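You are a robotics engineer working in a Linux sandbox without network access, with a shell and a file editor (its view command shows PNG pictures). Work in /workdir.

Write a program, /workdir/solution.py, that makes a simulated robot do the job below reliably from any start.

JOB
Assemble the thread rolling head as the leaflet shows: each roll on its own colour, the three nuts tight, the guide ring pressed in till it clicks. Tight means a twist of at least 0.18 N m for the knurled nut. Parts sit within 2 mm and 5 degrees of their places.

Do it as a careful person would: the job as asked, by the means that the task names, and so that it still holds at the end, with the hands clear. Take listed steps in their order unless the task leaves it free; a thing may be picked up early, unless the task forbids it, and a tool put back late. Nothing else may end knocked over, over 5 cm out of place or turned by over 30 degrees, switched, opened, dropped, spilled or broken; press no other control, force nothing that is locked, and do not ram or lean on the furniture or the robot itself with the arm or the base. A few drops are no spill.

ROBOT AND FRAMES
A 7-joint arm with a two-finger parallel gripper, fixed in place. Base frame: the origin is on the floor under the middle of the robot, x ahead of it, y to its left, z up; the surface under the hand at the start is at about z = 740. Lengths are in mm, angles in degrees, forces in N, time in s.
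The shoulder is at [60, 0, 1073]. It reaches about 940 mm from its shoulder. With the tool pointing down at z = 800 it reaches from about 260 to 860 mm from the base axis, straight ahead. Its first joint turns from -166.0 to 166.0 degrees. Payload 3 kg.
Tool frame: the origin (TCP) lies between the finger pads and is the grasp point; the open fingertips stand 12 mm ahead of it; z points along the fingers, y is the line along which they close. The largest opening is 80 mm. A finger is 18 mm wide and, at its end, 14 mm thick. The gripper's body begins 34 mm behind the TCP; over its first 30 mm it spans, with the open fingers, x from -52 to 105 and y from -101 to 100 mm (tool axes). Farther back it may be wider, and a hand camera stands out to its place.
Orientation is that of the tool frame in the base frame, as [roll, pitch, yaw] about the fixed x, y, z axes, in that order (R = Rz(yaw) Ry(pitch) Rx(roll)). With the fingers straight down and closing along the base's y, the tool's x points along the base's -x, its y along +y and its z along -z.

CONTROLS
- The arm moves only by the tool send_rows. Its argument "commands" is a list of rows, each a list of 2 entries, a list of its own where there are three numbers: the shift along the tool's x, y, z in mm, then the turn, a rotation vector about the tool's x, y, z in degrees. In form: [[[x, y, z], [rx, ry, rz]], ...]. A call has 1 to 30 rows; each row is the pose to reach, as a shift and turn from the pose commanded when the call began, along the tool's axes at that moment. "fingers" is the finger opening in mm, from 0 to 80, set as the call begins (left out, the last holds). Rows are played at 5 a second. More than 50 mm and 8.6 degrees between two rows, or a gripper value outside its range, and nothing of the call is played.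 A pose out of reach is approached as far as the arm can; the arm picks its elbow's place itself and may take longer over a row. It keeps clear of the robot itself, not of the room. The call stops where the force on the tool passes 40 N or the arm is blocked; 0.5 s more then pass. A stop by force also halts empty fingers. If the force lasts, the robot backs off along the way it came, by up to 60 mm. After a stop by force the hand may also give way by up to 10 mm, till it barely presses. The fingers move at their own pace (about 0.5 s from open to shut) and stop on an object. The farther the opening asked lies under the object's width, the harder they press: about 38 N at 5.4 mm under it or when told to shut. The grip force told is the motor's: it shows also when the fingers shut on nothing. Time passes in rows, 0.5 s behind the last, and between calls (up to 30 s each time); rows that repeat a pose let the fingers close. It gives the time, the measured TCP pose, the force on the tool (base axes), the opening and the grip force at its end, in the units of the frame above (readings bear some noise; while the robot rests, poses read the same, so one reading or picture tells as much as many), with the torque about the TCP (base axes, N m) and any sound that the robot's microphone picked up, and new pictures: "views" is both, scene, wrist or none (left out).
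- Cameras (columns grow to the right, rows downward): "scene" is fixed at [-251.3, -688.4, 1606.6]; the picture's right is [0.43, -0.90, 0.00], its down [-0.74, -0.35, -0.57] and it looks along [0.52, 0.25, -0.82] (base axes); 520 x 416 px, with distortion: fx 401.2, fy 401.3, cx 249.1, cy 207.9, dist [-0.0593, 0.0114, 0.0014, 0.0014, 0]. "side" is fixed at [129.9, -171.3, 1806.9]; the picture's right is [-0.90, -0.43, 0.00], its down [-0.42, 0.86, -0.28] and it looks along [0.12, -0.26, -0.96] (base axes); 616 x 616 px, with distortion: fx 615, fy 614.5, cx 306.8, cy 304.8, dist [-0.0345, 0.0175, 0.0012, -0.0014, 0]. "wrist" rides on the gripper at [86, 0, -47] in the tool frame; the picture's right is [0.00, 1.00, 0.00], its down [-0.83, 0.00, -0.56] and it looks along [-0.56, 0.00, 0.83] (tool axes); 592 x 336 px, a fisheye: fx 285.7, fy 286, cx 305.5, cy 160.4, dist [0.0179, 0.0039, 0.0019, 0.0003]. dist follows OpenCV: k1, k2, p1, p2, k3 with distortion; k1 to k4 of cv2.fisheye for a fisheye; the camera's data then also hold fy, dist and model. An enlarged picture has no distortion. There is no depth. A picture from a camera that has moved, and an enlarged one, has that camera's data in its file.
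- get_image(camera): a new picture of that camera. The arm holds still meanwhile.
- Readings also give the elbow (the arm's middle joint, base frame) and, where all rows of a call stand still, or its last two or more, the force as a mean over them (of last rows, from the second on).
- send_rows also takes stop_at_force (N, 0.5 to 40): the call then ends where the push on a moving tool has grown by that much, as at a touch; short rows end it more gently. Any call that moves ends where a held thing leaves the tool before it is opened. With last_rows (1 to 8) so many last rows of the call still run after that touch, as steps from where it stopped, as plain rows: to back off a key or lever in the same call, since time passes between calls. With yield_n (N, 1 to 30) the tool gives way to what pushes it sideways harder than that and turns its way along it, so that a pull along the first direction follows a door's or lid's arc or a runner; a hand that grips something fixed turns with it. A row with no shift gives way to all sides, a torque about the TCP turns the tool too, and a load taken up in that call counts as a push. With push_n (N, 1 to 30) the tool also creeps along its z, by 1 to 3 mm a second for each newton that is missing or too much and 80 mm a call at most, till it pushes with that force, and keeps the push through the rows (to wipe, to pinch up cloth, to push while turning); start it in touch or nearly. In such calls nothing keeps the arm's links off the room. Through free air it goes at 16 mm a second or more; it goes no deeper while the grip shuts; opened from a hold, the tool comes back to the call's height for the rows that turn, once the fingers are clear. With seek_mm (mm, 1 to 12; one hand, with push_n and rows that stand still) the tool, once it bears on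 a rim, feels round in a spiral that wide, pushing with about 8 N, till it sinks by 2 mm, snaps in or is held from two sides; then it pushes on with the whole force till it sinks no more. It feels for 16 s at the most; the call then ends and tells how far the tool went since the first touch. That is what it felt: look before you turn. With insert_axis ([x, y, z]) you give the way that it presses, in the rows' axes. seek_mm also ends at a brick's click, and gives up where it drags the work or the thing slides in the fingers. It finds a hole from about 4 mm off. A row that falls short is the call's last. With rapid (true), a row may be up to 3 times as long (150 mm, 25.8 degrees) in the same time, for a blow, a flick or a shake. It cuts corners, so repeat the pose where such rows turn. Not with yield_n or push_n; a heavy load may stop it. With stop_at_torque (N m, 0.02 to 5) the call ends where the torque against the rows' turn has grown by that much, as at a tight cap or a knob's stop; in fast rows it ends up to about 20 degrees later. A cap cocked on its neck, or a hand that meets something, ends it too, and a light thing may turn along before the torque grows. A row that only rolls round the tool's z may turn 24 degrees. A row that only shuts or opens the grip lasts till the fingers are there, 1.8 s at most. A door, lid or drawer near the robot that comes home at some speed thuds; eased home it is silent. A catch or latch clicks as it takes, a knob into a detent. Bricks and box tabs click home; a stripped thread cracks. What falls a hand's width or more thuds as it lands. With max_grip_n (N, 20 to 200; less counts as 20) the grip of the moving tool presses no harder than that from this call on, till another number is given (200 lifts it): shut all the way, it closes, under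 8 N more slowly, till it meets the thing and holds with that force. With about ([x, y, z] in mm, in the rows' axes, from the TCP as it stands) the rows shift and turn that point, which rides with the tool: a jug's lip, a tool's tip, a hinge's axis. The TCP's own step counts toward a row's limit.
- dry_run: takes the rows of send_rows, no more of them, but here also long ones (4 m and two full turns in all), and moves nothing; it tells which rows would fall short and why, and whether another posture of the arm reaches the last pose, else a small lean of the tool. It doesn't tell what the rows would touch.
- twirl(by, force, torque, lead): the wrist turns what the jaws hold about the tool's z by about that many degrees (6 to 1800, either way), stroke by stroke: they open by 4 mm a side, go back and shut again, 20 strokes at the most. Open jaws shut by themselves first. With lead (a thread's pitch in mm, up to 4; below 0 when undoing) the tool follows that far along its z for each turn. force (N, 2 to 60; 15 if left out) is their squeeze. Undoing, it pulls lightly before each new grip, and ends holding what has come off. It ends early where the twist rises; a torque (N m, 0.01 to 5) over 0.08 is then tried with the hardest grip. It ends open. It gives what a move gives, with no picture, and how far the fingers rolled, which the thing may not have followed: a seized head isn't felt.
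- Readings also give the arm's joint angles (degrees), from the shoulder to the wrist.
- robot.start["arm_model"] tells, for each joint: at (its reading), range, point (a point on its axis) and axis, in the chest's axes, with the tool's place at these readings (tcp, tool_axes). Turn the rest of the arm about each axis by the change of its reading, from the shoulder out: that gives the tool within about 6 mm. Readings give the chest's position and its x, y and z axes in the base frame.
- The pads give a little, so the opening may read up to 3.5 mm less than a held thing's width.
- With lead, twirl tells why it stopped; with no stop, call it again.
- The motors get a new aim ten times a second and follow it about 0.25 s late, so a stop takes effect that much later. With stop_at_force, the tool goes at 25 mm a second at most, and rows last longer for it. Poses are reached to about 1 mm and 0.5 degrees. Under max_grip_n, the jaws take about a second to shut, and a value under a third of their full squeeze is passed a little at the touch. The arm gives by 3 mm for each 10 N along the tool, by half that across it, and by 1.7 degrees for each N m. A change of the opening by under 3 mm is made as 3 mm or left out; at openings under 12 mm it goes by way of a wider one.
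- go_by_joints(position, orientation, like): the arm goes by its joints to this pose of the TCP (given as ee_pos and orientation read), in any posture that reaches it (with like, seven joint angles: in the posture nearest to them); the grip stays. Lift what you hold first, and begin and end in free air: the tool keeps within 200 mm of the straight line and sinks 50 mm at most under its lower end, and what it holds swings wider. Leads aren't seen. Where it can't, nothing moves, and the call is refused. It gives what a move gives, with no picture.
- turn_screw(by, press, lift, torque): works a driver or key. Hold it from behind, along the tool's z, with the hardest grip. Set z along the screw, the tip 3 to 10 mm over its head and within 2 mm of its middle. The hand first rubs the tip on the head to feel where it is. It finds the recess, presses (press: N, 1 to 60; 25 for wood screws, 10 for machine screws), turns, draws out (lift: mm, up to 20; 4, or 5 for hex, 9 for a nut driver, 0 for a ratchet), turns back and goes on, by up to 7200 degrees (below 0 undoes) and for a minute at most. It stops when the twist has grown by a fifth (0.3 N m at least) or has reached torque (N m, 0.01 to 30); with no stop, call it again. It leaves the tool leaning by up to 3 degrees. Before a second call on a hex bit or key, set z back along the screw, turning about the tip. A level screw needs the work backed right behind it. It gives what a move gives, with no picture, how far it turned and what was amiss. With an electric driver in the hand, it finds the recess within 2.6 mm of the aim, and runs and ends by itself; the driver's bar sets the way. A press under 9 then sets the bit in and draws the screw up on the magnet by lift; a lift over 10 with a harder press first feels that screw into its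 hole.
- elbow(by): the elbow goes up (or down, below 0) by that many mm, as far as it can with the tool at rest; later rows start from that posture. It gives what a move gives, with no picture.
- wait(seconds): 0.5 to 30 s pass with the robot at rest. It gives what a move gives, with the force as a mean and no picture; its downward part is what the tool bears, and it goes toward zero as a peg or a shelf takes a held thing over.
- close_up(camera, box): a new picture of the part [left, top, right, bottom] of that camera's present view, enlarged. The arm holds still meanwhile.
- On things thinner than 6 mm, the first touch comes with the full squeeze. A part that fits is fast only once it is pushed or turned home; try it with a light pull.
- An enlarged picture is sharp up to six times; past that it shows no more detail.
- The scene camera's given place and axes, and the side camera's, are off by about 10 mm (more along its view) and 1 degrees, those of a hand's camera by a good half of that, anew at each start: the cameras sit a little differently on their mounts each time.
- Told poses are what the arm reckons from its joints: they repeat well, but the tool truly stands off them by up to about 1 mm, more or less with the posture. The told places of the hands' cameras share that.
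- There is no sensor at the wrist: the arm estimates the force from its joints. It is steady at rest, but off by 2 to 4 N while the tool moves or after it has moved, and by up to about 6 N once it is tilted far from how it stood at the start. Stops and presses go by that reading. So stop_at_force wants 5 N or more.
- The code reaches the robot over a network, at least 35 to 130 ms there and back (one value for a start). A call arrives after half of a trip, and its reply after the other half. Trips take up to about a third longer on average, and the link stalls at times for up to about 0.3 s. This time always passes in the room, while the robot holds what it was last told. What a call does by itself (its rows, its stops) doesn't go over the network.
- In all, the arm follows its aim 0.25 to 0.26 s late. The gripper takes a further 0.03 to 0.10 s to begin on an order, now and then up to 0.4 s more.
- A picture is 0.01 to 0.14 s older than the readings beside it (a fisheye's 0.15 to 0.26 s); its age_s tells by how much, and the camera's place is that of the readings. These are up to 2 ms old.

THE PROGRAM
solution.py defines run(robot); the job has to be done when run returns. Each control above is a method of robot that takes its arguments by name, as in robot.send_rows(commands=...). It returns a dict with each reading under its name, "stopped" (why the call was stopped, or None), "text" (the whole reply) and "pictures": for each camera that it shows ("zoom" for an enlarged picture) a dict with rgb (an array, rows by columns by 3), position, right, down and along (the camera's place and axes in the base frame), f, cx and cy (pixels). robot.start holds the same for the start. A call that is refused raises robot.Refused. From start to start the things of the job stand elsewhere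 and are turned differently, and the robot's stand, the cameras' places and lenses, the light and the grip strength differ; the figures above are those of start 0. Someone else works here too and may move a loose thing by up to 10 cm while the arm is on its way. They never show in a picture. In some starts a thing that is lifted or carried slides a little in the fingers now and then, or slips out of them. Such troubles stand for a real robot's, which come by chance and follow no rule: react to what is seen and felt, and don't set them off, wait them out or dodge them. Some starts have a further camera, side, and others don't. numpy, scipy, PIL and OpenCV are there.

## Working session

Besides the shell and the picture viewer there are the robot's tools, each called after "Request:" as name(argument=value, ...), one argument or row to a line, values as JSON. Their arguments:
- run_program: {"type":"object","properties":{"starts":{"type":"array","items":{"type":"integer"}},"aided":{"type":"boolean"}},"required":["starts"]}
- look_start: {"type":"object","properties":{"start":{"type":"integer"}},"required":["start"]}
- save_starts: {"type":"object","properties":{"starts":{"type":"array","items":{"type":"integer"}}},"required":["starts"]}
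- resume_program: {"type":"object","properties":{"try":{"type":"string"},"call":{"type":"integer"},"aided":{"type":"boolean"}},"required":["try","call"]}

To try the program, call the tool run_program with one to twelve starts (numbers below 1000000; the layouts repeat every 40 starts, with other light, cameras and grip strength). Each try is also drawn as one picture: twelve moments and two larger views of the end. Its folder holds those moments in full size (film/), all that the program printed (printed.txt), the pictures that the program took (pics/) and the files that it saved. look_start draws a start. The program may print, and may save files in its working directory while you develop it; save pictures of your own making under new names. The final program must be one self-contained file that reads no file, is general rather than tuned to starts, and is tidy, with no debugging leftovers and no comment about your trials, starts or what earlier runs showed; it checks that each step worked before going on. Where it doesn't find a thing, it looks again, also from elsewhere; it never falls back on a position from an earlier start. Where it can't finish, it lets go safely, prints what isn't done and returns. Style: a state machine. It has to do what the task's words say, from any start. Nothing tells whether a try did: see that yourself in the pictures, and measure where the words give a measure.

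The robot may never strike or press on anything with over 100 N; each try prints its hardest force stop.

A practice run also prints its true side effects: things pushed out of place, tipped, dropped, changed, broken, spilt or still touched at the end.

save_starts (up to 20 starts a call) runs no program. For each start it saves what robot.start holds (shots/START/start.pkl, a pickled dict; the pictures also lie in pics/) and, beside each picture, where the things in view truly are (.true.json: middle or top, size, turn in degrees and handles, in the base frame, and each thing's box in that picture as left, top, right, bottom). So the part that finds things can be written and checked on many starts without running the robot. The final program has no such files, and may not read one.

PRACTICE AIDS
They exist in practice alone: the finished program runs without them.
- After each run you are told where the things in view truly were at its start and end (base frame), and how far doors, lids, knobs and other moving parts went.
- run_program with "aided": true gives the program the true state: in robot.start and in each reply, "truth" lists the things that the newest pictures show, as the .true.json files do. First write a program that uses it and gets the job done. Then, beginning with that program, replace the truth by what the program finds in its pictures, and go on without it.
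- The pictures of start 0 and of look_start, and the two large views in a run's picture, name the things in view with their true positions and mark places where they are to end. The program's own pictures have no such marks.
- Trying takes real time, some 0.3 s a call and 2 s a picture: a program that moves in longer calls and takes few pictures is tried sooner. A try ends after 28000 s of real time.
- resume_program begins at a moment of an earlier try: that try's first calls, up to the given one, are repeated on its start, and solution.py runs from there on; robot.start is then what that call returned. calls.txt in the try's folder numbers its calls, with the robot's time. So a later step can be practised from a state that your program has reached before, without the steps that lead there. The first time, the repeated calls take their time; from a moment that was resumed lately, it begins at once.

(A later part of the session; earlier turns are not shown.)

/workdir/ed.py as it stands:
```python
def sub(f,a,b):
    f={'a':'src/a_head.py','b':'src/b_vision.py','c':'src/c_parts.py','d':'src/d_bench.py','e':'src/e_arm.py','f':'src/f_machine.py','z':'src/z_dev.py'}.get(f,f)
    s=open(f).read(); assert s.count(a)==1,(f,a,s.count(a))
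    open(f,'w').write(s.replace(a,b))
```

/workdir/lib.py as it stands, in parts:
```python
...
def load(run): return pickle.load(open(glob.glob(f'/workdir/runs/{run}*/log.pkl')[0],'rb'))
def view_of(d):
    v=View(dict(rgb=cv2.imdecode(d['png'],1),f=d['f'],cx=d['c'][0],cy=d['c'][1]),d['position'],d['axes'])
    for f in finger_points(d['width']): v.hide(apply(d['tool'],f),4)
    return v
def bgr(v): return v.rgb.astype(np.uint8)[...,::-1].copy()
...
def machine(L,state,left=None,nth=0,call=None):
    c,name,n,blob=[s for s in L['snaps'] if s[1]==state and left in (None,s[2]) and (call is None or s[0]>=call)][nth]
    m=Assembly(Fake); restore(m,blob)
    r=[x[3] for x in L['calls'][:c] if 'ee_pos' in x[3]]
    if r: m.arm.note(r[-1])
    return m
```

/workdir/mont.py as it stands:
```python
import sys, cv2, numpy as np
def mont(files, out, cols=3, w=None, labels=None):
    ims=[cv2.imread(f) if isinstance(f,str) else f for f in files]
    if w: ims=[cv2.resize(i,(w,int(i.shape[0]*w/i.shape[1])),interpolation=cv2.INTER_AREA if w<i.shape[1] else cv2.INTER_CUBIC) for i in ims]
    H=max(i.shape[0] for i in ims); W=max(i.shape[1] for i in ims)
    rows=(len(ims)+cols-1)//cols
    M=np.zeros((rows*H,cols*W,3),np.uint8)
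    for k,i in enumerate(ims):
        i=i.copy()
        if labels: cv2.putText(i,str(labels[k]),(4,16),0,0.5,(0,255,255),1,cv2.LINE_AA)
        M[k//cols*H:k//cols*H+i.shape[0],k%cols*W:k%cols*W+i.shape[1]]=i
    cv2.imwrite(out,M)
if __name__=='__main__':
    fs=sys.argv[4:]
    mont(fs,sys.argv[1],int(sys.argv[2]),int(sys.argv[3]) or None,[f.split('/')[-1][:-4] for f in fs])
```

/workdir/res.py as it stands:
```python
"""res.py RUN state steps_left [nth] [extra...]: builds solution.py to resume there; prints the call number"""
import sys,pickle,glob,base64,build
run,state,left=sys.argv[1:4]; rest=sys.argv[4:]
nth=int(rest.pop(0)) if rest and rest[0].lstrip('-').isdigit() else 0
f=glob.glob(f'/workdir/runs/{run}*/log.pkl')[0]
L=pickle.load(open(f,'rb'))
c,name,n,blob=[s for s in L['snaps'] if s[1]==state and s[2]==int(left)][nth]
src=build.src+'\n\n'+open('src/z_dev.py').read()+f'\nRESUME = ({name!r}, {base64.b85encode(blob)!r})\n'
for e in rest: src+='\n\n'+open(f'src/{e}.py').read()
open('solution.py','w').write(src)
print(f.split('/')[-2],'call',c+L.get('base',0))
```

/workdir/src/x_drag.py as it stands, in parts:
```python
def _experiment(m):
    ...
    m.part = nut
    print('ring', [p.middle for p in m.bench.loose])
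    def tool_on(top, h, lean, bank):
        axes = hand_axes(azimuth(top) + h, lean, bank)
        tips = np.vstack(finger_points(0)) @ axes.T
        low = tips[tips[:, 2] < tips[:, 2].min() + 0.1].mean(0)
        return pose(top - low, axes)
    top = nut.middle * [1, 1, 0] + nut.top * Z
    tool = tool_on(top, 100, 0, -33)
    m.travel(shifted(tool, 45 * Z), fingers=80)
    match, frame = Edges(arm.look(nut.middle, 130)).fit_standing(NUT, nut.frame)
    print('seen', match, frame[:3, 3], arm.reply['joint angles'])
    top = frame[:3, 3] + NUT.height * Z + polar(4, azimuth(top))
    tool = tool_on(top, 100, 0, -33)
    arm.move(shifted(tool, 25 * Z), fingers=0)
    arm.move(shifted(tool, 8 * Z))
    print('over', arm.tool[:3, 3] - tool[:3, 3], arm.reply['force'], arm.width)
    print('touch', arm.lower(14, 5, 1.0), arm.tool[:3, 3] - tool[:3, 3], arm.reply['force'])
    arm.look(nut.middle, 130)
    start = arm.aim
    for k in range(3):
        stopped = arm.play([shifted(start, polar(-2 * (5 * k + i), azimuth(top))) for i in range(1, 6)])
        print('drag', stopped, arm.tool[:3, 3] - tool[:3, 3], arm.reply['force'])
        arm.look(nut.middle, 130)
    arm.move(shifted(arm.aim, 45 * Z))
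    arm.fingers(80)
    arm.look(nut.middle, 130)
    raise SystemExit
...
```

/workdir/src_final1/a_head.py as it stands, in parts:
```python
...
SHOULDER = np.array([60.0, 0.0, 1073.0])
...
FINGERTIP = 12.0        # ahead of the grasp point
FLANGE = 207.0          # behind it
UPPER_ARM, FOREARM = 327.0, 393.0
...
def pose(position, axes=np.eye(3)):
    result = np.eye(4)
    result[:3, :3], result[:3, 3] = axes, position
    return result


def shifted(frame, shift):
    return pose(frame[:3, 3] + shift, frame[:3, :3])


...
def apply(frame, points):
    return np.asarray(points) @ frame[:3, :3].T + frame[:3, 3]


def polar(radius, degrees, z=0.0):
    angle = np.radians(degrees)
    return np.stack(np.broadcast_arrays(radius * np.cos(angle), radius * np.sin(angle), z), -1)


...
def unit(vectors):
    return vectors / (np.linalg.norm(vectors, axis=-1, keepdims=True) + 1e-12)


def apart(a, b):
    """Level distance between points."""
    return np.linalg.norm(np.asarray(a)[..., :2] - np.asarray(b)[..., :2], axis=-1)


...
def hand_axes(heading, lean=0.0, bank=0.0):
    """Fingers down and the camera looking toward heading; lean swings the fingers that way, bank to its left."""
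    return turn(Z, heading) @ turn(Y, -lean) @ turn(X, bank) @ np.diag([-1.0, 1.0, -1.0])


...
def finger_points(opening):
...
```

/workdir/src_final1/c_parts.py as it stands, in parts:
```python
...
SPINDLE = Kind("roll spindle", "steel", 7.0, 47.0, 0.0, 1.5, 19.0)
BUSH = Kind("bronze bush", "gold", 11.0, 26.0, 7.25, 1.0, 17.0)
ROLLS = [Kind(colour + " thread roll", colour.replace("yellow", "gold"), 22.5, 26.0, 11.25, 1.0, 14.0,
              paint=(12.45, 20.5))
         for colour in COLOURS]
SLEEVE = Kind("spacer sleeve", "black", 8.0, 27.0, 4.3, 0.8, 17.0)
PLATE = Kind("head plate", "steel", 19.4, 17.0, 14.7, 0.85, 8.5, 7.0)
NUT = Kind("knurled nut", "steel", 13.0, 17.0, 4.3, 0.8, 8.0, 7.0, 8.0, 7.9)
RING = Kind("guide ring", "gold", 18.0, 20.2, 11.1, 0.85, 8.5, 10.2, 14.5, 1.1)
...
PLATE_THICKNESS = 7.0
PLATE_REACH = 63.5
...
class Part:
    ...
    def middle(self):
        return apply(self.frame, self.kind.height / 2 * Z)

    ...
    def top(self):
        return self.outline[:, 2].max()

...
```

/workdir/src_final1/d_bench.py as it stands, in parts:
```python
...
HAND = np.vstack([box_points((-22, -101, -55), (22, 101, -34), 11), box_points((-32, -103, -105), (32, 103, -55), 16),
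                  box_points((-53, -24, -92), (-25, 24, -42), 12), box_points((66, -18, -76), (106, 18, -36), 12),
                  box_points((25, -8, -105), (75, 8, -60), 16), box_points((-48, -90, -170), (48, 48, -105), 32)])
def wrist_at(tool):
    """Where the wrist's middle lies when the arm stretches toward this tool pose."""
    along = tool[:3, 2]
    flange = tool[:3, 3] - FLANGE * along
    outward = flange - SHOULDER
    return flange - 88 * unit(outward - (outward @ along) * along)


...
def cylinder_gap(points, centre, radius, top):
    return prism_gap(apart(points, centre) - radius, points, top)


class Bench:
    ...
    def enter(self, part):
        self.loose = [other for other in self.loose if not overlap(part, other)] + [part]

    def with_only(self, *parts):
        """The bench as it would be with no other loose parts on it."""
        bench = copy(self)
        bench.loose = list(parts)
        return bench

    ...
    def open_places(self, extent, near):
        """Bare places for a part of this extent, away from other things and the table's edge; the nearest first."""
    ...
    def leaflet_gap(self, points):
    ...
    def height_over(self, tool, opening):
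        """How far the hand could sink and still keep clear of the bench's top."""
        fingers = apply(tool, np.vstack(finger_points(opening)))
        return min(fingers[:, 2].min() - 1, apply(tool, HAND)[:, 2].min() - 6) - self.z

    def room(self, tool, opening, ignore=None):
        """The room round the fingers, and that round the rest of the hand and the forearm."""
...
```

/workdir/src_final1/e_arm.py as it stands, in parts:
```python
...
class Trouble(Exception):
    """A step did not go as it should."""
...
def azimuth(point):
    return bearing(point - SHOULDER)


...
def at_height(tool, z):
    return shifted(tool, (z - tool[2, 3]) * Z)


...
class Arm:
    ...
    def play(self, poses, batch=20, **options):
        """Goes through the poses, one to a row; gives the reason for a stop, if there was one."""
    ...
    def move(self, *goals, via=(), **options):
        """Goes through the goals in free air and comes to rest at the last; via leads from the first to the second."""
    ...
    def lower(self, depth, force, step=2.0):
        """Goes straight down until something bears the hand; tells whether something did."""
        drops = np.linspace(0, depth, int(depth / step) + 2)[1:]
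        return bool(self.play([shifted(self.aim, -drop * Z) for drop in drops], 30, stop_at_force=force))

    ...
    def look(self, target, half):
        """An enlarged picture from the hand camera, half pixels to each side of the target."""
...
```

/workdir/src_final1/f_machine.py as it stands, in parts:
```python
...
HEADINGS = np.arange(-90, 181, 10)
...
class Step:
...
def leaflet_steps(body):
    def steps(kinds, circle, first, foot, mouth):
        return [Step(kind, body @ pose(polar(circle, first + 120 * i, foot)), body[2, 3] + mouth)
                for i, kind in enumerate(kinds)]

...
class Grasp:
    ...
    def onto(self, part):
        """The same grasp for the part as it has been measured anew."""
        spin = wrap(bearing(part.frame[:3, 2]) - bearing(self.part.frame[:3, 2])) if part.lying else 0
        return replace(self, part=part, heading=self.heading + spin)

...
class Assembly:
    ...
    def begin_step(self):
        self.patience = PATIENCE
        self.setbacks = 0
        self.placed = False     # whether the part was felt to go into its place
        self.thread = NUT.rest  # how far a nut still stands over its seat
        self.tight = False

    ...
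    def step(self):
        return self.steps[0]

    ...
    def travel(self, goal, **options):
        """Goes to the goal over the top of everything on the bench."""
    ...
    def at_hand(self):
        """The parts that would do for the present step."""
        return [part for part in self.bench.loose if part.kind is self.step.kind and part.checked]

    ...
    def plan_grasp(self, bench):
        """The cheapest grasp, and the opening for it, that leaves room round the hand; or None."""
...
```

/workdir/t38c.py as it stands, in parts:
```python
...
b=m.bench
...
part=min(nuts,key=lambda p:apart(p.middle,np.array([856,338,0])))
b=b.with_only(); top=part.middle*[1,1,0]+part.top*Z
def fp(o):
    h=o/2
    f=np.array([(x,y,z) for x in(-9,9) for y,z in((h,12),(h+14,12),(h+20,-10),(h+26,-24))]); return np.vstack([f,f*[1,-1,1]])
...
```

Request:
resume_program(
  try="036_start38",
  call=503,
  aided=true,
)

```text
start 38: the program ran to its end; ended at 1071 s after 18 calls; force stops 0; side effects: none; picture: runs/038_start38/film.png
truly, at the start (base frame, mm): roll spindle middle [397.0, 377.0, 763.0], turned -3.0 degrees; bronze bush middle [180.0, 456.0, 753.0], turned 36.0 degrees; red thread roll middle [377.0, 140.0, 753.0], turned 14.0 degrees; spacer sleeve middle [531.0, -19.0, 753.0], turned 65.0 degrees; roll spindle middle [438.0, 418.0, 763.0], turned 71.0 degrees; bronze bush middle [390.0, 218.0, 753.0], turned -17.0 degrees; yellow thread roll middle [252.0, 243.0, 753.0], turned 14.0 degrees; spacer sleeve middle [554.0, 94.0, 753.0], turned 82.0 degrees; roll spindle middle [116.0, 510.0, 763.0], turned 13.0 degrees; bronze bush middle [427.0, 193.0, 753.0], turned 148.0 degrees; blue thread roll middle [309.0, 309.0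, 753.0], turned -6.0 degrees; spacer sleeve middle [667.0, -65.0, 753.0], turned 62.0 degrees; head plate middle [660.0, 138.0, 748.0], turned -14.0 degrees; knurled nut middle [856.0, 338.0, 748.0], turned -120.0 degrees; knurled nut middle [768.0, 253.0, 748.0], turned -37.0 degrees; knurled nut middle [638.0, 283.0, 748.0], turned 160.0 degrees
truly, at the end (base frame, mm): roll spindle middle [464.0, 267.0, 819.0], turned 92.0 degrees; bronze bush middle [479.0, 322.0, 823.0], turned -19.0 degrees; red thread roll middle [464.0, 267.0, 823.0], turned 55.0 degrees; spacer sleeve middle [525.0, 327.0, 823.0], turned 94.0 degrees; roll spindle middle [520.0, 282.0, 820.0], turned 156.0 degrees; bronze bush middle [520.0, 281.0, 823.0], turned 14.0 degrees; yellow thread roll middle [479.0, 322.0, 823.0], turned 4.0 degrees; spacer sleeve middle [501.0, 240.0, 823.0], turned 157.0 degrees; roll spindle middle [479.0, 322.0, 820.0], turned -32.0 degrees; bronze bush middle [464.0, 267.0, 823.0], turned -143.0 degrees; blue thread roll middle [520.0, 281.0, 823.0], turned 0.0 degrees; spacer sleeve middle [437.0, 303.0, 823.0], turned -148.0 degrees; head plate middle [494.0, 297.0, 845.0], turned -45.0 degrees; knurled nut middle [853.0, 338.0, 748.0], turned -120.0 degrees; knurled nut middle [525.0, 327.0, 852.0], turned -77.0 degrees; knurled nut middle [501.0, 240.0, 852.0], turned 14.0 degrees
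END steps left 2
```

```bash
cd /workdir; cat runs/038_start38/dev.txt; cat > t_x.py <<'E'
from lib import *
L=load(sys.argv[1]); ims=[cv2.resize(bgr(view_of(v)),(400,400)) for v in L['views']][-8:]
while len(ims)%4: ims.append(ims[0]*0)
cv2.imwrite('x.png',np.vstack([np.hstack(ims[i:i+4]) for i in range(0,len(ims),4)]))
E
python3 t_x.py 038
```

```text
choose c0 t1049 roll spindle
ring [array([854.6015457 , 337.58231333, 748.74804648]), array([744.27153259,  54.24618737, 750.34804648])]
seen 0.7494853308441443 [855.3588155  337.0616476  740.24804648] [18.5, 69.6, 7.3, 56.8, 1.5, 21.6, -105.2]
over [-0.20787221  0.54156837  8.46296022] [-1.5, -1.7, -1.0] 0.0
touch True [ 0.39212779  0.14156837 -0.83703978] [-1.7, -2.7, 1.3]
drag None [-8.70787221 -3.85843163 -0.53703978] [-2.4, -2.0, 1.7]
drag None [-17.50787221  -7.65843163  -0.83703978] [-1.3, -2.2, 1.9]
drag None [-27.10787221 -11.45843163  -1.03703978] [-0.8, -2.3, 0.7]
END steps left 2
```

View /workdir/x.png

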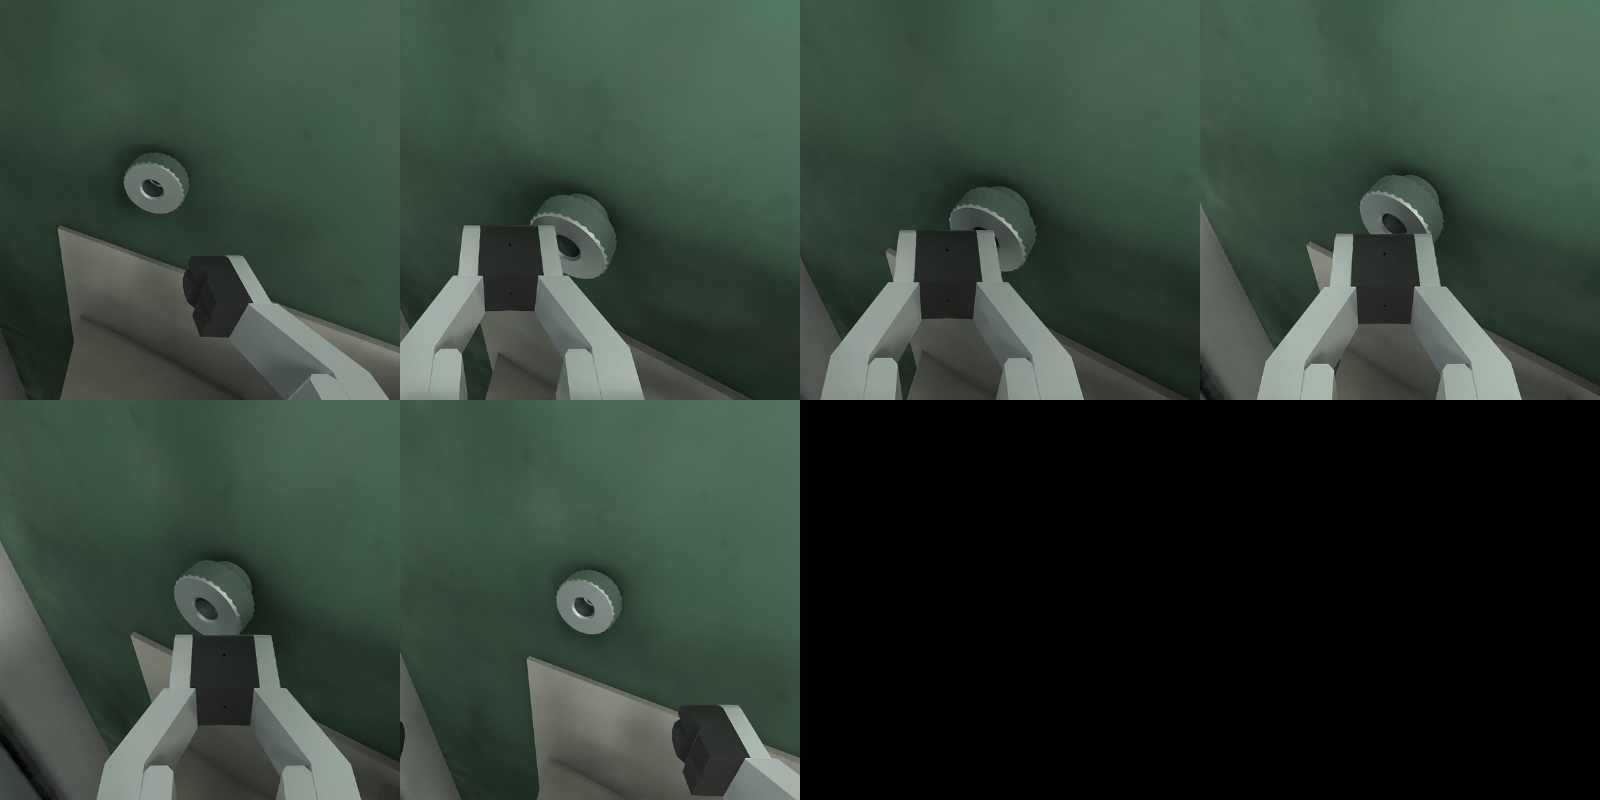

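```bash
cd /workdir; cat > t38d.py <<'E'
exec(open('t38c.py').read().split('for rng in')[0])
def terms2(x,lean,d=0,depth=2):
    h,bank=x
    A=hand_axes(azimuth(top)+h,lean,bank); F=fp(0)@A.T
    t=pose(top+polar(d,azimuth(top),-depth)-F[F[:,2].argmin()],A)
    w=wrist_at(t); arm=np.vstack([apply(t,-FLANGE*Z),w+np.arange(0,250,50)[:,None]*unit(SHOULDER-w)])
    H=apply(t,HAND)
    return dict(span=712-np.linalg.norm(w-SHOULDER),hb=H[:,2].min()-b.z-6,leaf=b.leaflet_gap(H).min()-2,arm=b.leaflet_gap(arm).min()-60)
for d,depth in((0,2),(15,3)):
  for lean in(-20,-12,-6,0.1,6,12,20,26):
    r=differential_evolution(lambda x:-min(terms2(x,lean,d,depth).values()),[(60,140),(-45,0)],popsize=12,maxiter=40,seed=1,polish=False)
    print(d,lean,round(-r.fun,1),r.x.round(1),{k:float(round(v,1)) for k,v in terms2(r.x,lean,d,depth).items()},flush=True)
for ang in(180,210,240,270):
  for dist in(5,10,15,20,25,30,40,50,60):
    m.part=Part(NUT,shifted(part.frame,polar(dist,azimuth(top)+ang))); p=m.plan_grasp(b)
    if p: print(ang,dist,p[0].heading,p[0].lean,p[0].bank,p[1]); break
E
python3 t38d.py
```

```text
0 -20 -19.8 [109.8 -43.1] {'span': 21.2, 'hb': -19.8, 'leaf': -19.8, 'arm': 55.8}
0 -12 -7.6 [119.8 -36.1] {'span': 11.2, 'hb': -7.6, 'leaf': -7.6, 'arm': 64.1}
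0 -6 -1.8 [106.7 -33.4] {'span': 7.1, 'hb': -1.8, 'leaf': -1.8, 'arm': 55.9}
0 0.1 -4.5 [127.  -35.7] {'span': 3.9, 'hb': -4.5, 'leaf': -4.5, 'arm': 78.2}
0 6 -1.1 [116.9 -33. ] {'span': -1.1, 'hb': -1.1, 'leaf': -1.1, 'arm': 74.1}
0 12 -0.5 [104.1 -31.9] {'span': -0.5, 'hb': -0.5, 'leaf': -0.5, 'arm': 72.8}
0 20 -0.9 [ 96.1 -31.3] {'span': -0.9, 'hb': -0.9, 'leaf': -0.9, 'arm': 81.1}
0 26 -2.0 [ 94.  -31.3] {'span': -2.0, 'hb': -2.0, 'leaf': -2.0, 'arm': 84.6}
15 -20 -18.7 [127.5 -41.8] {'span': 4.4, 'hb': -18.7, 'leaf': -18.7, 'arm': 54.7}
15 -12 -8.7 [130.5 -36.2] {'span': -8.0, 'hb': -8.7, 'leaf': -8.7, 'arm': 64.4}
15 -6 -4.6 [ 97.7 -34.4] {'span': -4.6, 'hb': -4.6, 'leaf': -4.3, 'arm': 39.4}
15 0.1 -4.2 [110.3 -35. ] {'span': -4.2, 'hb': -4.2, 'leaf': -4.2, 'arm': 53.7}
15 6 -5.0 [ 98.5 -34.7] {'span': -5.0, 'hb': -5.0, 'leaf': -4.9, 'arm': 51.4}
15 12 -5.7 [ 93.5 -34.4] {'span': -5.7, 'hb': -5.7, 'leaf': -5.6, 'arm': 57.2}
15 20 -6.9 [ 91.6 -34.3] {'span': -6.9, 'hb': -6.8, 'leaf': -6.7, 'arm': 66.0}
15 26 -7.5 [ 89.9 -34.2] {'span': -7.5, 'hb': -7.5, 'leaf': -7.3, 'arm': 69.1}
180 25 90 22 -18 31.0
210 30 90 22 -18 31.0
240 30 80 22 -18 31.0
270 50 180 -30 -18 35.0
```

```bash
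cd /workdir; python3 - <<'E'
s=open('src/x_drag.py').read()
s=s.replace("100, 0, -33","99, 16, -32").replace(" + polar(4, azimuth(top))"," + polar(1.5, azimuth(top) - 110)")
s=s.replace("polar(-2 * (5 * k + i), azimuth(top))","polar(2.6 * (5 * k + i), azimuth(top) + 215)")
open('src/x_drag.py','w').write(s)
E
python3 res.py 037 choose 17 x_drag
```

```text
037_start38 call 22
```

Request:
resume_program(
  try="036_start38",
  call=503,
  aided=true,
)

```text
start 38: the program ran to its end; ended at 1071 s after 18 calls; force stops 0; side effects: none; picture: runs/039_start38/film.png
truly, at the start (base frame, mm): roll spindle middle [397.0, 377.0, 763.0], turned -3.0 degrees; bronze bush middle [180.0, 456.0, 753.0], turned 36.0 degrees; red thread roll middle [377.0, 140.0, 753.0], turned 14.0 degrees; spacer sleeve middle [531.0, -19.0, 753.0], turned 65.0 degrees; roll spindle middle [438.0, 418.0, 763.0], turned 71.0 degrees; bronze bush middle [390.0, 218.0, 753.0], turned -17.0 degrees; yellow thread roll middle [252.0, 243.0, 753.0], turned 14.0 degrees; spacer sleeve middle [554.0, 94.0, 753.0], turned 82.0 degrees; roll spindle middle [116.0, 510.0, 763.0], turned 13.0 degrees; bronze bush middle [427.0, 193.0, 753.0], turned 148.0 degrees; blue thread roll middle [309.0, 309.0, 753.0], turned -6.0 degrees; spacer sleeve middle [667.0, -65.0, 753.0], turned 62.0 degrees; head plate middle [660.0, 138.0, 748.0], turned -14.0 degrees; knurled nut middle [856.0, 338.0, 748.0], turned -120.0 degrees; knurled nut middle [768.0, 253.0, 748.0], turned -37.0 degrees; knurled nut middle [638.0, 283.0, 748.0], turned 160.0 degrees
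truly, at the end (base frame, mm): roll spindle middle [464.0, 267.0, 819.0], turned 92.0 degrees; red thread roll middle [464.0, 267.0, 823.0], turned 55.0 degrees; roll spindle middle [520.0, 282.0, 820.0], turned 156.0 degrees; yellow thread roll middle [479.0, 322.0, 823.0], turned 4.0 degrees; roll spindle middle [479.0, 322.0, 820.0], turned -32.0 degrees; blue thread roll middle [520.0, 281.0, 823.0], turned 0.0 degrees; spacer sleeve middle [437.0, 303.0, 823.0], turned -148.0 degrees; head plate middle [494.0, 297.0, 845.0], turned -45.0 degrees; knurled nut middle [853.0, 330.0, 748.0], turned -120.0 degrees; knurled nut middle [525.0, 327.0, 852.0], turned -77.0 degrees; knurled nut middle [501.0, 240.0, 852.0], turned 14.0 degrees; flanged guide ring middle [745.0, 55.0, 750.0], turned -154.0 degrees; leaflet middle [658.0, 517.0, 873.0], turned -49.0 degrees
END steps left 2
```

```bash
cd /workdir; cat runs/039_start38/dev.txt; python3 t_x.py 039
```

```text
choose c0 t1049 roll spindle
ring [array([854.6015457 , 337.58231333, 748.74804648]), array([744.27153259,  54.24618737, 750.34804648])]
seen 0.7541467611072132 [855.72667523 336.92353041 740.24804648] [13.5, 72.1, 15.7, 51.6, 15.3, 30.1, -114.2]
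over [0.11740765 0.03559374 8.85738824] [-2.0, -0.9, 1.5] 0.0
touch True [ 0.21740765  0.13559374 -3.04261176] [-2.0, -2.3, 2.6]
drag None [ -6.48259235 -10.46440626  -2.14261176] [-3.3, -0.7, 4.7]
drag None [-13.48259235 -21.96440626  -3.04261176] [-2.9, -3.2, 1.6]
drag None [-20.48259235 -32.56440626  -3.04261176] [-1.5, -1.8, 0.9]
END steps left 2
```

View /workdir/x.png

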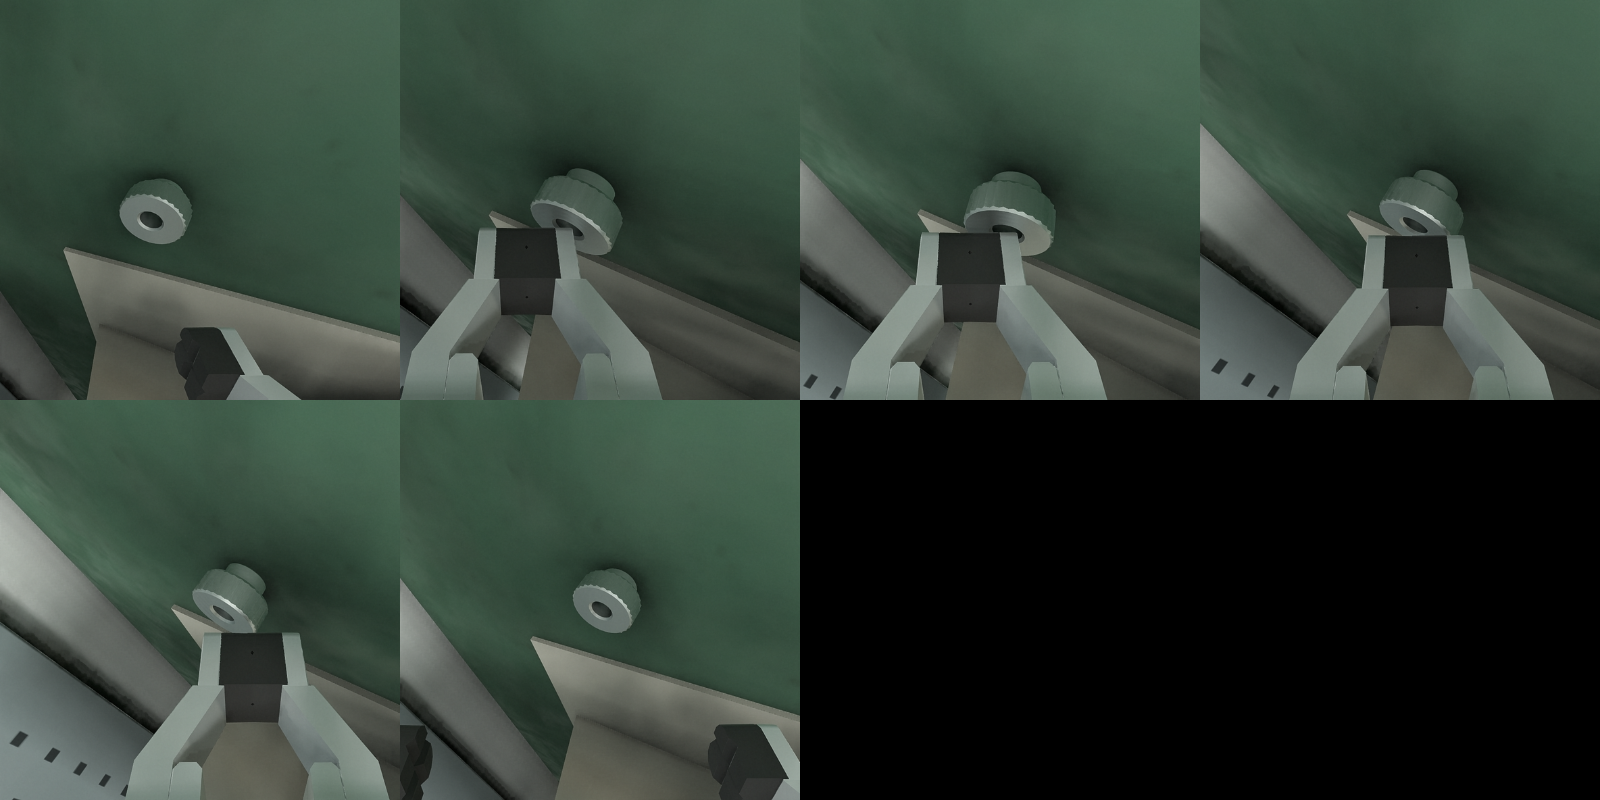

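```bash
cd /workdir; sed -n 1,22p src/a_head.py; sed -n 1,43p src/c_parts.py; grep -n -A16 "def fit_standing" src/c_parts.py; grep -n -B1 -A50 "^class Part" src/c_parts.py | grep -n -E "dataclass|def |class "; python3 -c "import scipy;print(scipy.__version__)"; cat ed.py
```

```text
"""Assembles the thread rolling head in the order of its leaflet.

The hand camera is calibrated on the head's coloured seats, the bench is surveyed, and then each
part is found, gripped, measured in the fingers, set in its place and checked there.
Lengths are in mm, angles in degrees, forces in N; poses are 4 x 4 matrices in the base frame.
"""
from contextlib import suppress
from copy import copy, deepcopy
from dataclasses import dataclass, replace
from functools import cache, cached_property
from itertools import chain, islice

import cv2
import numpy as np
from scipy import ndimage
from scipy.optimize import least_squares
from scipy.spatial.transform import Rotation

X, Y, Z = np.eye(3)

# The robot.
SHOULDER = np.array([60.0, 0.0, 1073.0])
# ---------------------------------------------------------------- the parts

@dataclass(eq=False)
class Kind:
    """A kind of part. Its origin is the middle of its foot and its z axis points up."""
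    name: str
    material: str
    radius: float       # where the fingers take it
    height: float
    bore: float         # radius of its hole
    chamfer: float
    grip_depth: float   # how far the fingertips reach below its top
    shoulder: float = 0.0   # height at which the gripped wall begins
    collar: float = 0.0     # radius below that height
    rest: float = 0.0       # how far over its seat it rests until it is screwed or pressed home
    paint: tuple = ()       # the radii of a painted ring on its end faces
    top_only: bool = False  # whether only the edges of its top are to be matched

    @property
    def width(self):
        return 2 * self.radius

    @cached_property
    def crown(self):
        return replace(self, top_only=True)

    @property
    def extent(self):
        return PLATE_REACH if self is PLATE else self.radius

    @property
    def steady_tilt(self):
        """The tilt from which it surely rocks back to rest."""
        return min(22, np.degrees(np.arctan2((self.collar or self.radius) - self.chamfer, self.height / 2)))

    @property
    def fallen_tilts(self):
        """The angles from upright at which it may lean or lie."""
        if not self.collar:
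            return 50, 90
        return np.degrees(np.arctan2(self.shoulder, self.radius - self.collar)), 90, 180


191:    def fit_standing(self, kind, frame):
192-        """The match and the frame of a part that stands about here."""
193-        if kind is PLATE:
194-            _, frame = self.search(PLATE.crown, [frame], (X, Y), 6)
195-            _, frame = self.search(kind, spun(frame, range(120)))
196-            return self.refine(kind, frame, (X, Y), (Z,))
197-        _, frame = self.search(kind, [frame], (X, Y), 12 if kind is SLEEVE else 6)
198-        return self.refine(kind, frame, (X, Y))
199-
200-    def fit_held(self, kind, frame, tool):
201-        """The match and the frame of a part that was gripped as in this frame, and may have slid or turned since."""
202-        x, y, z = tool[:3, :3].T
203-        ahead = np.cross(y, Z)
204-        yaws, spins = (range(-25, 26), (Z,)) if kind is PLATE else ([0], ())
205-        _, frame = self.search(kind, spun(frame, yaws), (ahead,), 2.5)
206-        match, level = self.refine(kind, frame, (ahead, y), spins)
207-        tilted = [swung(shifted(frame, -drop * Z), turn(y, tilt), tool[:3, 3])
1:228-@dataclass(eq=False)
2:229:class Part:
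9:236-    def middle(self):
13:240-    def tilt(self):
17:244-    def outline(self):
25:252-    def top(self):
29:256-    def bottom(self):
33:260-    def spread(self):
38:265-    def upright(self):
42:269-    def lying(self):
45:272-    def face_points(self):
50:277-    def end_for_end(self):
1.16.1
def sub(f,a,b):
    f={'a':'src/a_head.py','b':'src/b_vision.py','c':'src/c_parts.py','d':'src/d_bench.py','e':'src/e_arm.py','f':'src/f_machine.py','z':'src/z_dev.py'}.get(f,f)
    s=open(f).read(); assert s.count(a)==1,(f,a,s.count(a))
    open(f,'w').write(s.replace(a,b))
```

```bash
cd /workdir; python3 - <<'E'
from ed import sub
sub('a','from scipy.optimize import least_squares','from scipy.optimize import differential_evolution, least_squares')
sub('a','from itertools import chain, islice','from itertools import chain, islice, product')
sub('a','UPPER_ARM, FOREARM = 327.0, 393.0','UPPER_ARM, FOREARM = 327.0, 393.0\nLONGEST_SPAN = 713.0    # from the shoulder to the wrist')
sub('d','if not 230 < span < 712:','if not 230 < span < LONGEST_SPAN - 1:')
sub('f','''PATIENCE = 100 ''','''HOOK_DEPTH = 2.0        # how far a fingertip's corner dips into a part's bore, to draw the part nearer
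PATIENCE = 100 ''')
sub('f','''class Assembly:
''','''def hooking_pose(part, heading, lean, bank):
    """The tool pose at which the lowest corner of the shut fingertips dips into the middle of the part's top."""
    axes = hand_axes(azimuth(part.middle) + heading, lean, bank)
    tips = np.vstack(finger_points(0)) @ axes.T
    return pose(np.r_[part.middle[:2], part.top - HOOK_DEPTH] - tips[tips[:, 2].argmin()], axes)


class Assembly:
''')
sub('f','''        self.grasp = None       # the way to take it
''','''        self.grasp = None       # the way to take it
        self.hook = None        # the hand's heading, lean and bank for drawing it nearer instead
''')
sub('f','''    def make_room(self):
        """Turns to the loose part that is most in the way of the hand, to move it off."""
        plan = self.plan_grasp(self.bench.with_only())
        if plan is None:
            raise Trouble(f"there is no room to take the {self.part.kind.name}")
        grasp, opening = plan
        self.part = min((part for part in self.bench.loose if part is not self.part),
                        key=lambda part: min(self.bench.with_only(part).room(grasp.tool, opening)))
        self.patience -= 4
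        return self.approach

    def approach(self):
        """Goes over the part and measures from close by where it is."""
        bench, kind = self.bench, self.part.kind
        plan = self.plan_grasp(bench)
        if plan is None:
            return self.make_room
        grasp, self.opening = plan
        part = grasp.part
        self.travel(at_height(grasp.tool, part.top + FINGERTIP + 40), fingers=self.opening)
        view = self.arm.look(part.middle, 165 if kind is PLATE else 130)
''','''    def plan_hook(self, bench):
        """The heading, lean and bank that leave the most room round the hand while it hooks the part."""
        def shortfall(attitude):
            tool = hooking_pose(self.part, *attitude)
            fingers, hand = bench.room(tool, 0)
            stretch = np.linalg.norm(wrist_at(tool) - SHOULDER)
            return -min(LONGEST_SPAN - stretch, bench.height_over(tool, 0) + 1, fingers, hand - 1)

        best = min((differential_evolution(shortfall, [HEADINGS[[0, -1]], *tilts], maxiter=40, polish=False, seed=0)
                    for tilts in product([(-40, -14), (14, 40)], repeat=2)), key=lambda result: result.fun)
        print("  hook", best.x.round(1), round(best.fun, 1))
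        if best.fun > 1:
            raise Trouble(f"there is no room to take the {self.part.kind.name}")
        return best.x

    def make_room(self):
        """Moves off the loose part that is most in the way, or draws near a part that no grasp would reach."""
        bare = self.bench.with_only()
        plan = self.plan_grasp(bare)
        if plan:
            tool, opening = plan[0].tool, plan[1]
        else:
            self.hook = self.plan_hook(bare)
            tool, opening = hooking_pose(self.part, *self.hook), 0
        rooms = {part: min(self.bench.with_only(part).room(tool, opening))
                 for part in self.bench.loose if part is not self.part}
        self.patience -= 4
        if not plan and min(rooms.values(), default=np.inf) > 25:
            return self.draw_near
        self.part = min(rooms, key=rooms.get)
        return self.approach

    def draw_near(self):
        """Hooks the part with a corner of the shut fingertips and draws it a little way toward the hand."""
        arm, kind = self.arm, self.part.kind
        self.travel(shifted(hooking_pose(self.part, *self.hook), 45 * Z), fingers=80)
        self.measure_part(self.part)
        tool = hooking_pose(self.part, *self.hook)
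        tug = (kind.bore + 10) * unit(-tool[:3, 2] * [1, 1, 0])
        arm.move(shifted(tool, 25 * Z), fingers=0)
        arm.move(shifted(tool, 10 * Z))
        arm.lower(12, 5, 1)
        stopped = arm.play([shifted(arm.aim, share * tug) for share in np.linspace(0.2, 1, 5)], stop_at_force=12)
        print("  tug", stopped, (arm.tool - tool)[:3, 3].round(1), self.part.middle.round(1))
        arm.move(shifted(arm.aim, 45 * Z))
        arm.fingers(80)
        self.measure_part(Part(kind, shifted(self.part.frame, tug / 2)))
        return self.approach

    def measure_part(self, part):
        """Looks from close by where the part is, given where it is thought to be."""
        bench, kind = self.bench, part.kind
        view = self.arm.look(part.middle, 165 if kind is PLATE else 130)
''')
sub('f','''        print(f"  near {match:.2f}", (frame - part.frame)[:2, 3].round(1), round(grasp.heading), grasp.lean, grasp.bank, round(part.tilt))
''','''        print(f"  near {match:.2f}", (frame - part.frame)[:2, 3].round(1), round(part.tilt))
''')
sub('f','''        bench.enter(self.part)
        self.grasp = grasp.onto(self.part)
        return self.grip if min(bench.room(self.grasp.tool, self.opening, self.part)) > -0.5 else self.approach
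''','''        bench.enter(self.part)

    def approach(self):
        """Goes over the part and fits the grasp to where it is seen."""
        plan = self.plan_grasp(self.bench)
        if plan is None:
            return self.make_room
        grasp, self.opening = plan
        print("  grasp", round(grasp.heading), grasp.lean, grasp.bank, self.opening)
        self.travel(at_height(grasp.tool, grasp.part.top + FINGERTIP + 40), fingers=self.opening)
        self.measure_part(grasp.part)
        self.grasp = grasp.onto(self.part)
        return self.grip if min(self.bench.room(self.grasp.tool, self.opening, self.part)) > -0.5 else self.approach
''')
sub('z','search make_room approach','search make_room draw_near approach')
E
cat > src/x_38.py <<'E'
_choose = Assembly.choose
def _first_choose(m):
    if len(m.steps) == 17:
        m.bench.fitted = [Part(s.kind, s.seat) for s in m.steps[:15]]
        m.steps = m.steps[15:]
        nut = min((p for p in m.bench.loose if p.kind is NUT), key=lambda p: apart(p.middle, np.array([856, 338, 0])))
        m.bench.loose = [nut] + [p for p in m.bench.loose if p.kind is RING]
    return _choose(m)
Assembly.choose = _first_choose
E
cat > t38e.py <<'E'
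from lib import *
L=load('037'); m=machine(L,'choose')
part=min((p for p in m.bench.loose if p.kind is NUT),key=lambda p:apart(p.middle,np.array([856,338,0])))
b=m.bench.with_only()
for d in((0,0),(1.5,0),(0,1.5),(-3,-8),(-8,-14),(-14,-20)):
    m.part=Part(NUT,shifted(part.frame,np.r_[d,0])); t=time.time()
    try: m.plan_hook(b)
    except Trouble as e: print(e)
    print(d,round(time.time()-t,1), m.plan_grasp(b) is not None)
E
python3 t38e.py; python3 res.py 037 choose 17 x_38
```

```text
  hook [ 97.4  16.1 -31.2] -0.9
(0, 0) 6.0 False
  hook [ 97.1  15.2 -31.4] -0.7
(1.5, 0) 6.5 False
  hook [ 97.7  16.7 -31.4] -0.4
(0, 1.5) 6.2 False
  hook [ 96.3  15.2 -29.4] -4.1
(-3, -8) 6.0 False
  hook [ 92.9  17.6 -27.2] -7.2
(-8, -14) 5.4 False
  hook [ 93.5  18.8 -25.4] -9.9
(-14, -20) 6.4 False
037_start38 call 22
```

Request:
resume_program(
  try="036_start38",
  call=503,
  aided=true,
)

```text
start 38: the program ran to its end; ended at 1630 s after 229 calls; force stops 0; side effects: none; picture: runs/040_start38/film.png
truly, at the start (base frame, mm): roll spindle middle [397.0, 377.0, 763.0], turned -3.0 degrees; bronze bush middle [180.0, 456.0, 753.0], turned 36.0 degrees; red thread roll middle [377.0, 140.0, 753.0], turned 14.0 degrees; spacer sleeve middle [531.0, -19.0, 753.0], turned 65.0 degrees; roll spindle middle [438.0, 418.0, 763.0], turned 71.0 degrees; bronze bush middle [390.0, 218.0, 753.0], turned -17.0 degrees; yellow thread roll middle [252.0, 243.0, 753.0], turned 14.0 degrees; spacer sleeve middle [554.0, 94.0, 753.0], turned 82.0 degrees; roll spindle middle [116.0, 510.0, 763.0], turned 13.0 degrees; bronze bush middle [427.0, 193.0, 753.0], turned 148.0 degrees; blue thread roll middle [309.0, 309.0, 753.0], turned -6.0 degrees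; spacer sleeve middle [667.0, -65.0, 753.0], turned 62.0 degrees; head plate middle [660.0, 138.0, 748.0], turned -14.0 degrees; knurled nut middle [856.0, 338.0, 748.0], turned -120.0 degrees; knurled nut middle [768.0, 253.0, 748.0], turned -37.0 degrees; knurled nut middle [638.0, 283.0, 748.0], turned 160.0 degrees
truly, at the end (base frame, mm): roll spindle middle [464.0, 267.0, 819.0], turned 92.0 degrees; red thread roll middle [464.0, 267.0, 823.0], turned 55.0 degrees; roll spindle middle [520.0, 282.0, 820.0], turned 156.0 degrees; bronze bush middle [520.0, 281.0, 823.0], turned 14.0 degrees; yellow thread roll middle [479.0, 322.0, 823.0], turned 4.0 degrees; spacer sleeve middle [501.0, 240.0, 823.0], turned 157.0 degrees; roll spindle middle [479.0, 322.0, 820.0], turned -32.0 degrees; blue thread roll middle [520.0, 281.0, 823.0], turned 0.0 degrees; spacer sleeve middle [437.0, 303.0, 823.0], turned -148.0 degrees; head plate middle [494.0, 297.0, 845.0], turned -45.0 degrees; knurled nut middle [438.0, 303.0, 852.0], turned -99.0 degrees; knurled nut middle [525.0, 327.0, 852.0], turned -77.0 degrees; knurled nut middle [501.0, 240.0, 852.0], turned 14.0 degrees; flanged guide ring middle [488.0, 291.0, 854.0], turned 62.0 degrees; leaflet middle [658.0, 517.0, 873.0], turned -49.0 degrees; spindle holder middle [361.0, 516.0, 749.0], turned -45.0 degrees
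END steps left 0
```

```bash
cd /workdir; cut -c1-150 runs/040_start38/dev.txt | head -70
```

```text
choose c0 t1049 roll spindle
make_room c0 t1049 knurled nut
  hook [ 97.4  16.1 -31.2] -0.9
  grasp 20 0 0 52.0
  near 0.76 [0.2 0.1] 0
relay c5 t1076 knurled nut
  set down 0 [748.  49. 764.] 0
  convey 6 6
choose c9 t1085 knurled nut
make_room c9 t1085 knurled nut
  hook [ 97.4  16.1 -31.2] -0.9
  grasp 20 0 0 52.0
  near 0.76 [0.4 0.1] 0
relay c14 t1111 knurled nut
  set down 0 [748.  49. 764.] 0
  convey 0 0
choose c19 t1120 knurled nut
make_room c19 t1120 knurled nut
  hook [ 97.4  16.1 -31.2] -0.9
  grasp 20 0 0 52.0
  near 0.76 [ 0.4 -0.3] 0
relay c24 t1146 knurled nut
  set down 0 [748.  49. 764.] 0
  convey 0 0
  ! 25 relay [747.5, 50.0, 852.2] 0.0 stopped in row 4: the held thing left the tool; the commanded pose is now the measured one None
relay: stopped in row 4: the held thing left the tool; the commanded pose is now the measured one
recover c25 t1147 knurled nut
search c27 t1150 knurled nut
choose c27 t1150 knurled nut
make_room c27 t1150 knurled nut
  hook [ 97.4  16.1 -31.2] -0.9
  near 0.74 [ 0.7 -0.6] 0
  tug None [ -7.7 -12.1  -1. ] [855.3 336.9 748.7]
  near 0.73 [-2.4 -4.8] 0
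make_room c37 t1184 knurled nut
  hook [ 93.8  17.  -28. ] -5.9
  near 0.74 [ 0.2 -0.3] 0
  tug None [ -7.9 -10.9  -1.2] [848.9 326.  748.7]
  near 0.74 [-3.2 -3.5] 0
make_room c46 t1218 knurled nut
  hook [ 93.   17.7 -25.4] -10.1
  near 0.73 [-0.1  0. ] 0
  tug None [ -7.7 -11.8  -0.9] [841.5 316.6 748.7]
  near 0.73 [-2.  -3.7] 0
  grasp 80 22 -12 42.0
  near 0.73 [-0.4  0. ] 0
relay c61 t1266 knurled nut
  set down 23 [728. 229. 764.] 0
  convey 133 133
  grasp 20 0 0 42.0
  near 0.72 [-0.4  2. ] 0
  convey 550 299
  inhand 0.54 [-0.53  0.07 -0.  ] [0. 0. 0.] w 25.2
  left -0.2 [-0.6, -0.2, 0.1] short 0
  stroke 235 7.08 [-0.1, -0.14, -0.08] [1.1, 0.2, -0.1] 24.9 None
  stroke 235 6.27 [0.11, 0.0, 0.08] [3.4, 0.0, 0.0] 25.2 None
  stroke 235 5.45 [-0.05, -0.01, 0.03] [2.5, 0.2, -0.9] 24.9 None
  stroke 235 4.64 [0.16, -0.03, -0.08] [-1.5, -0.8, -0.8] 24.6 None
  stroke 235 3.82 [-0.01, -0.09, 0.12] [2.9, -1.6, 0.9] 24.6 None
  stroke 235 3.0 [0.05, -0.37, 0.12] [1.6, 0.3, 1.7] 24.3 None
  stroke 235 2.19 [0.0, 0.0, 0.03] [-0.3, -0.8, -0.2] 24.9 None
  stroke 235 1.37 [-0.13, -0.29, -0.06] [2.1, -0.9, 1.5] 24.9 None
  stroke 235 0.56 [0.11, -0.23, 0.1] [0.7, -0.5, -0.6] 25.2 None
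  stroke 77 0.29 [-0.18, 0.06, 0.07] [0.1, 1.1, 0.4] 24.6 stopped in row 11: the torque grew by the amount asked; the commanded pose is now the meas
  stroke 60 0.08 [-0.18, -0.35, 0.26] [-2.1, 0.2, 0.7] 24.6 None
  stroke 18 0.02 [0.03, -0.14, -0.08] [-0.4, -0.6, -0.2] 24.6 stopped in row 3: the torque grew by the amount asked; the commanded pose is now the mea
  stroke 60 -0.19 [-0.25, -0.3, 0.24] [-1.9, 0.9, -0.4] 24.6 None
  check 0.60 [ 0.1  0.1 -0.4]
choose c138 t1415 guide ring
search c138 t1415 guide ring
```

```bash
cd /workdir; python3 - <<'E'
from ed import sub
sub('d','''class Bench:
''','''def part_gap(points, part):
    gap = cylinder_gap(points, part.middle, part.spread, part.top)
    if part.kind is PLATE:
        return np.minimum(gap, cylinder_gap(points, part.middle, PLATE_REACH, part.frame[2, 3] + PLATE_THICKNESS))
    return gap


class Bench:
''')
sub('d','''        for part in self.loose + self.fitted:
            if part is not ignore:
                gaps.append(cylinder_gap(points, part.middle, part.spread, part.top))
                if part.kind is PLATE:
                    gaps.append(cylinder_gap(points, part.middle, PLATE_REACH, part.frame[2, 3] + PLATE_THICKNESS))
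''','''        gaps += [part_gap(points, part) for part in self.loose + self.fitted if part is not ignore]
''')
sub('d','''    def with_only(self, *parts):
        """The bench as it would be with no other loose parts on it."""
        bench = copy(self)
        bench.loose = list(parts)
''','''    def cleared(self):
        """The bench as it would be with no loose parts on it."""
        bench = copy(self)
        bench.loose = []
''')
sub('f','''        bare = self.bench.with_only()
        plan = self.plan_grasp(bare)
''','''        cleared = self.bench.cleared()
        plan = self.plan_grasp(cleared)
''')
sub('f','self.plan_hook(bare)','self.plan_hook(cleared)')
sub('f','''        rooms = {part: min(self.bench.with_only(part).room(tool, opening))
                 for part in self.bench.loose if part is not self.part}
        self.patience -= 4
        if not plan and min(rooms.values(), default=np.inf) > 25:
            return self.draw_near
        self.part = min(rooms, key=rooms.get)
''','''        hand = apply(tool, np.vstack([HAND, *finger_points(opening)]))
        gaps = {part: part_gap(hand, part).min() for part in self.bench.loose if part is not self.part}
        self.patience -= 3
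        if not plan and min(gaps.values(), default=np.inf) > 20:
            return self.draw_near
        self.part = min(gaps, key=gaps.get)
''')
sub('f','''        for spot in bench.open_places(kind.extent, self.arm.tool[:3, 3]):
''','''        waiting = [] if kind is self.step.kind else self.at_hand()
        for spot in sorted(bench.open_places(kind.extent, self.arm.tool[:3, 3]),
                           key=lambda spot: any(apart(spot, part.middle) < 170 + kind.extent for part in waiting)):
''')
E
grep -n "with_only" src/*.py; sed -i 's/with_only()/cleared()/' t38e.py t38c.py t_mc.py; python3 t38e.py | head -4
cat > src/x_hook.py <<'E'
# dev: pretend that the first part of each step cannot be gripped until it has been tugged once; moves on without fitting
_tugged = set()
_plan_grasp, _draw, _appr = Assembly.plan_grasp, Assembly.draw_near, Assembly.approach
_order = [BUSH, ROLLS[0], SLEEVE, PLATE, RING, SPINDLE]
def _choose(m):
    if not _order: raise SystemExit
    kind = _order[0]
    m.steps = [s for s in leaflet_steps(m.body) if s.kind is kind][:1] + leaflet_steps(m.body)[:1]
    if not m.at_hand(): return m.search
    m.part = max(m.at_hand(), key=lambda p: apart(p.middle, SHOULDER))
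    return m.approach
def _pg(m, bench):
    return None if m.part.kind is _order[0] and m.part.kind not in _tugged else _plan_grasp(m, bench)
def _dn(m):
    _tugged.add(m.part.kind)
    return _draw(m)
def _ap(m):
    if m.part.kind in _tugged and m.part.kind is _order[0]:
        print('TUGGED', m.part.kind.name, m.part.middle.round(1), round(m.part.tilt)); _order.pop(0); m.begin_step()
        return m.choose
    return _appr(m)
Assembly.choose, Assembly.plan_grasp, Assembly.draw_near, Assembly.approach = _choose, _pg, _dn, _ap
E
python3 res.py 037 choose 17 x_hook
```

```text
  hook [ 97.4  16.1 -31.2] -0.9
(0, 0) 5.4 False
  hook [ 97.1  15.2 -31.4] -0.7
(1.5, 0) 6.7 False
037_start38 call 22
```

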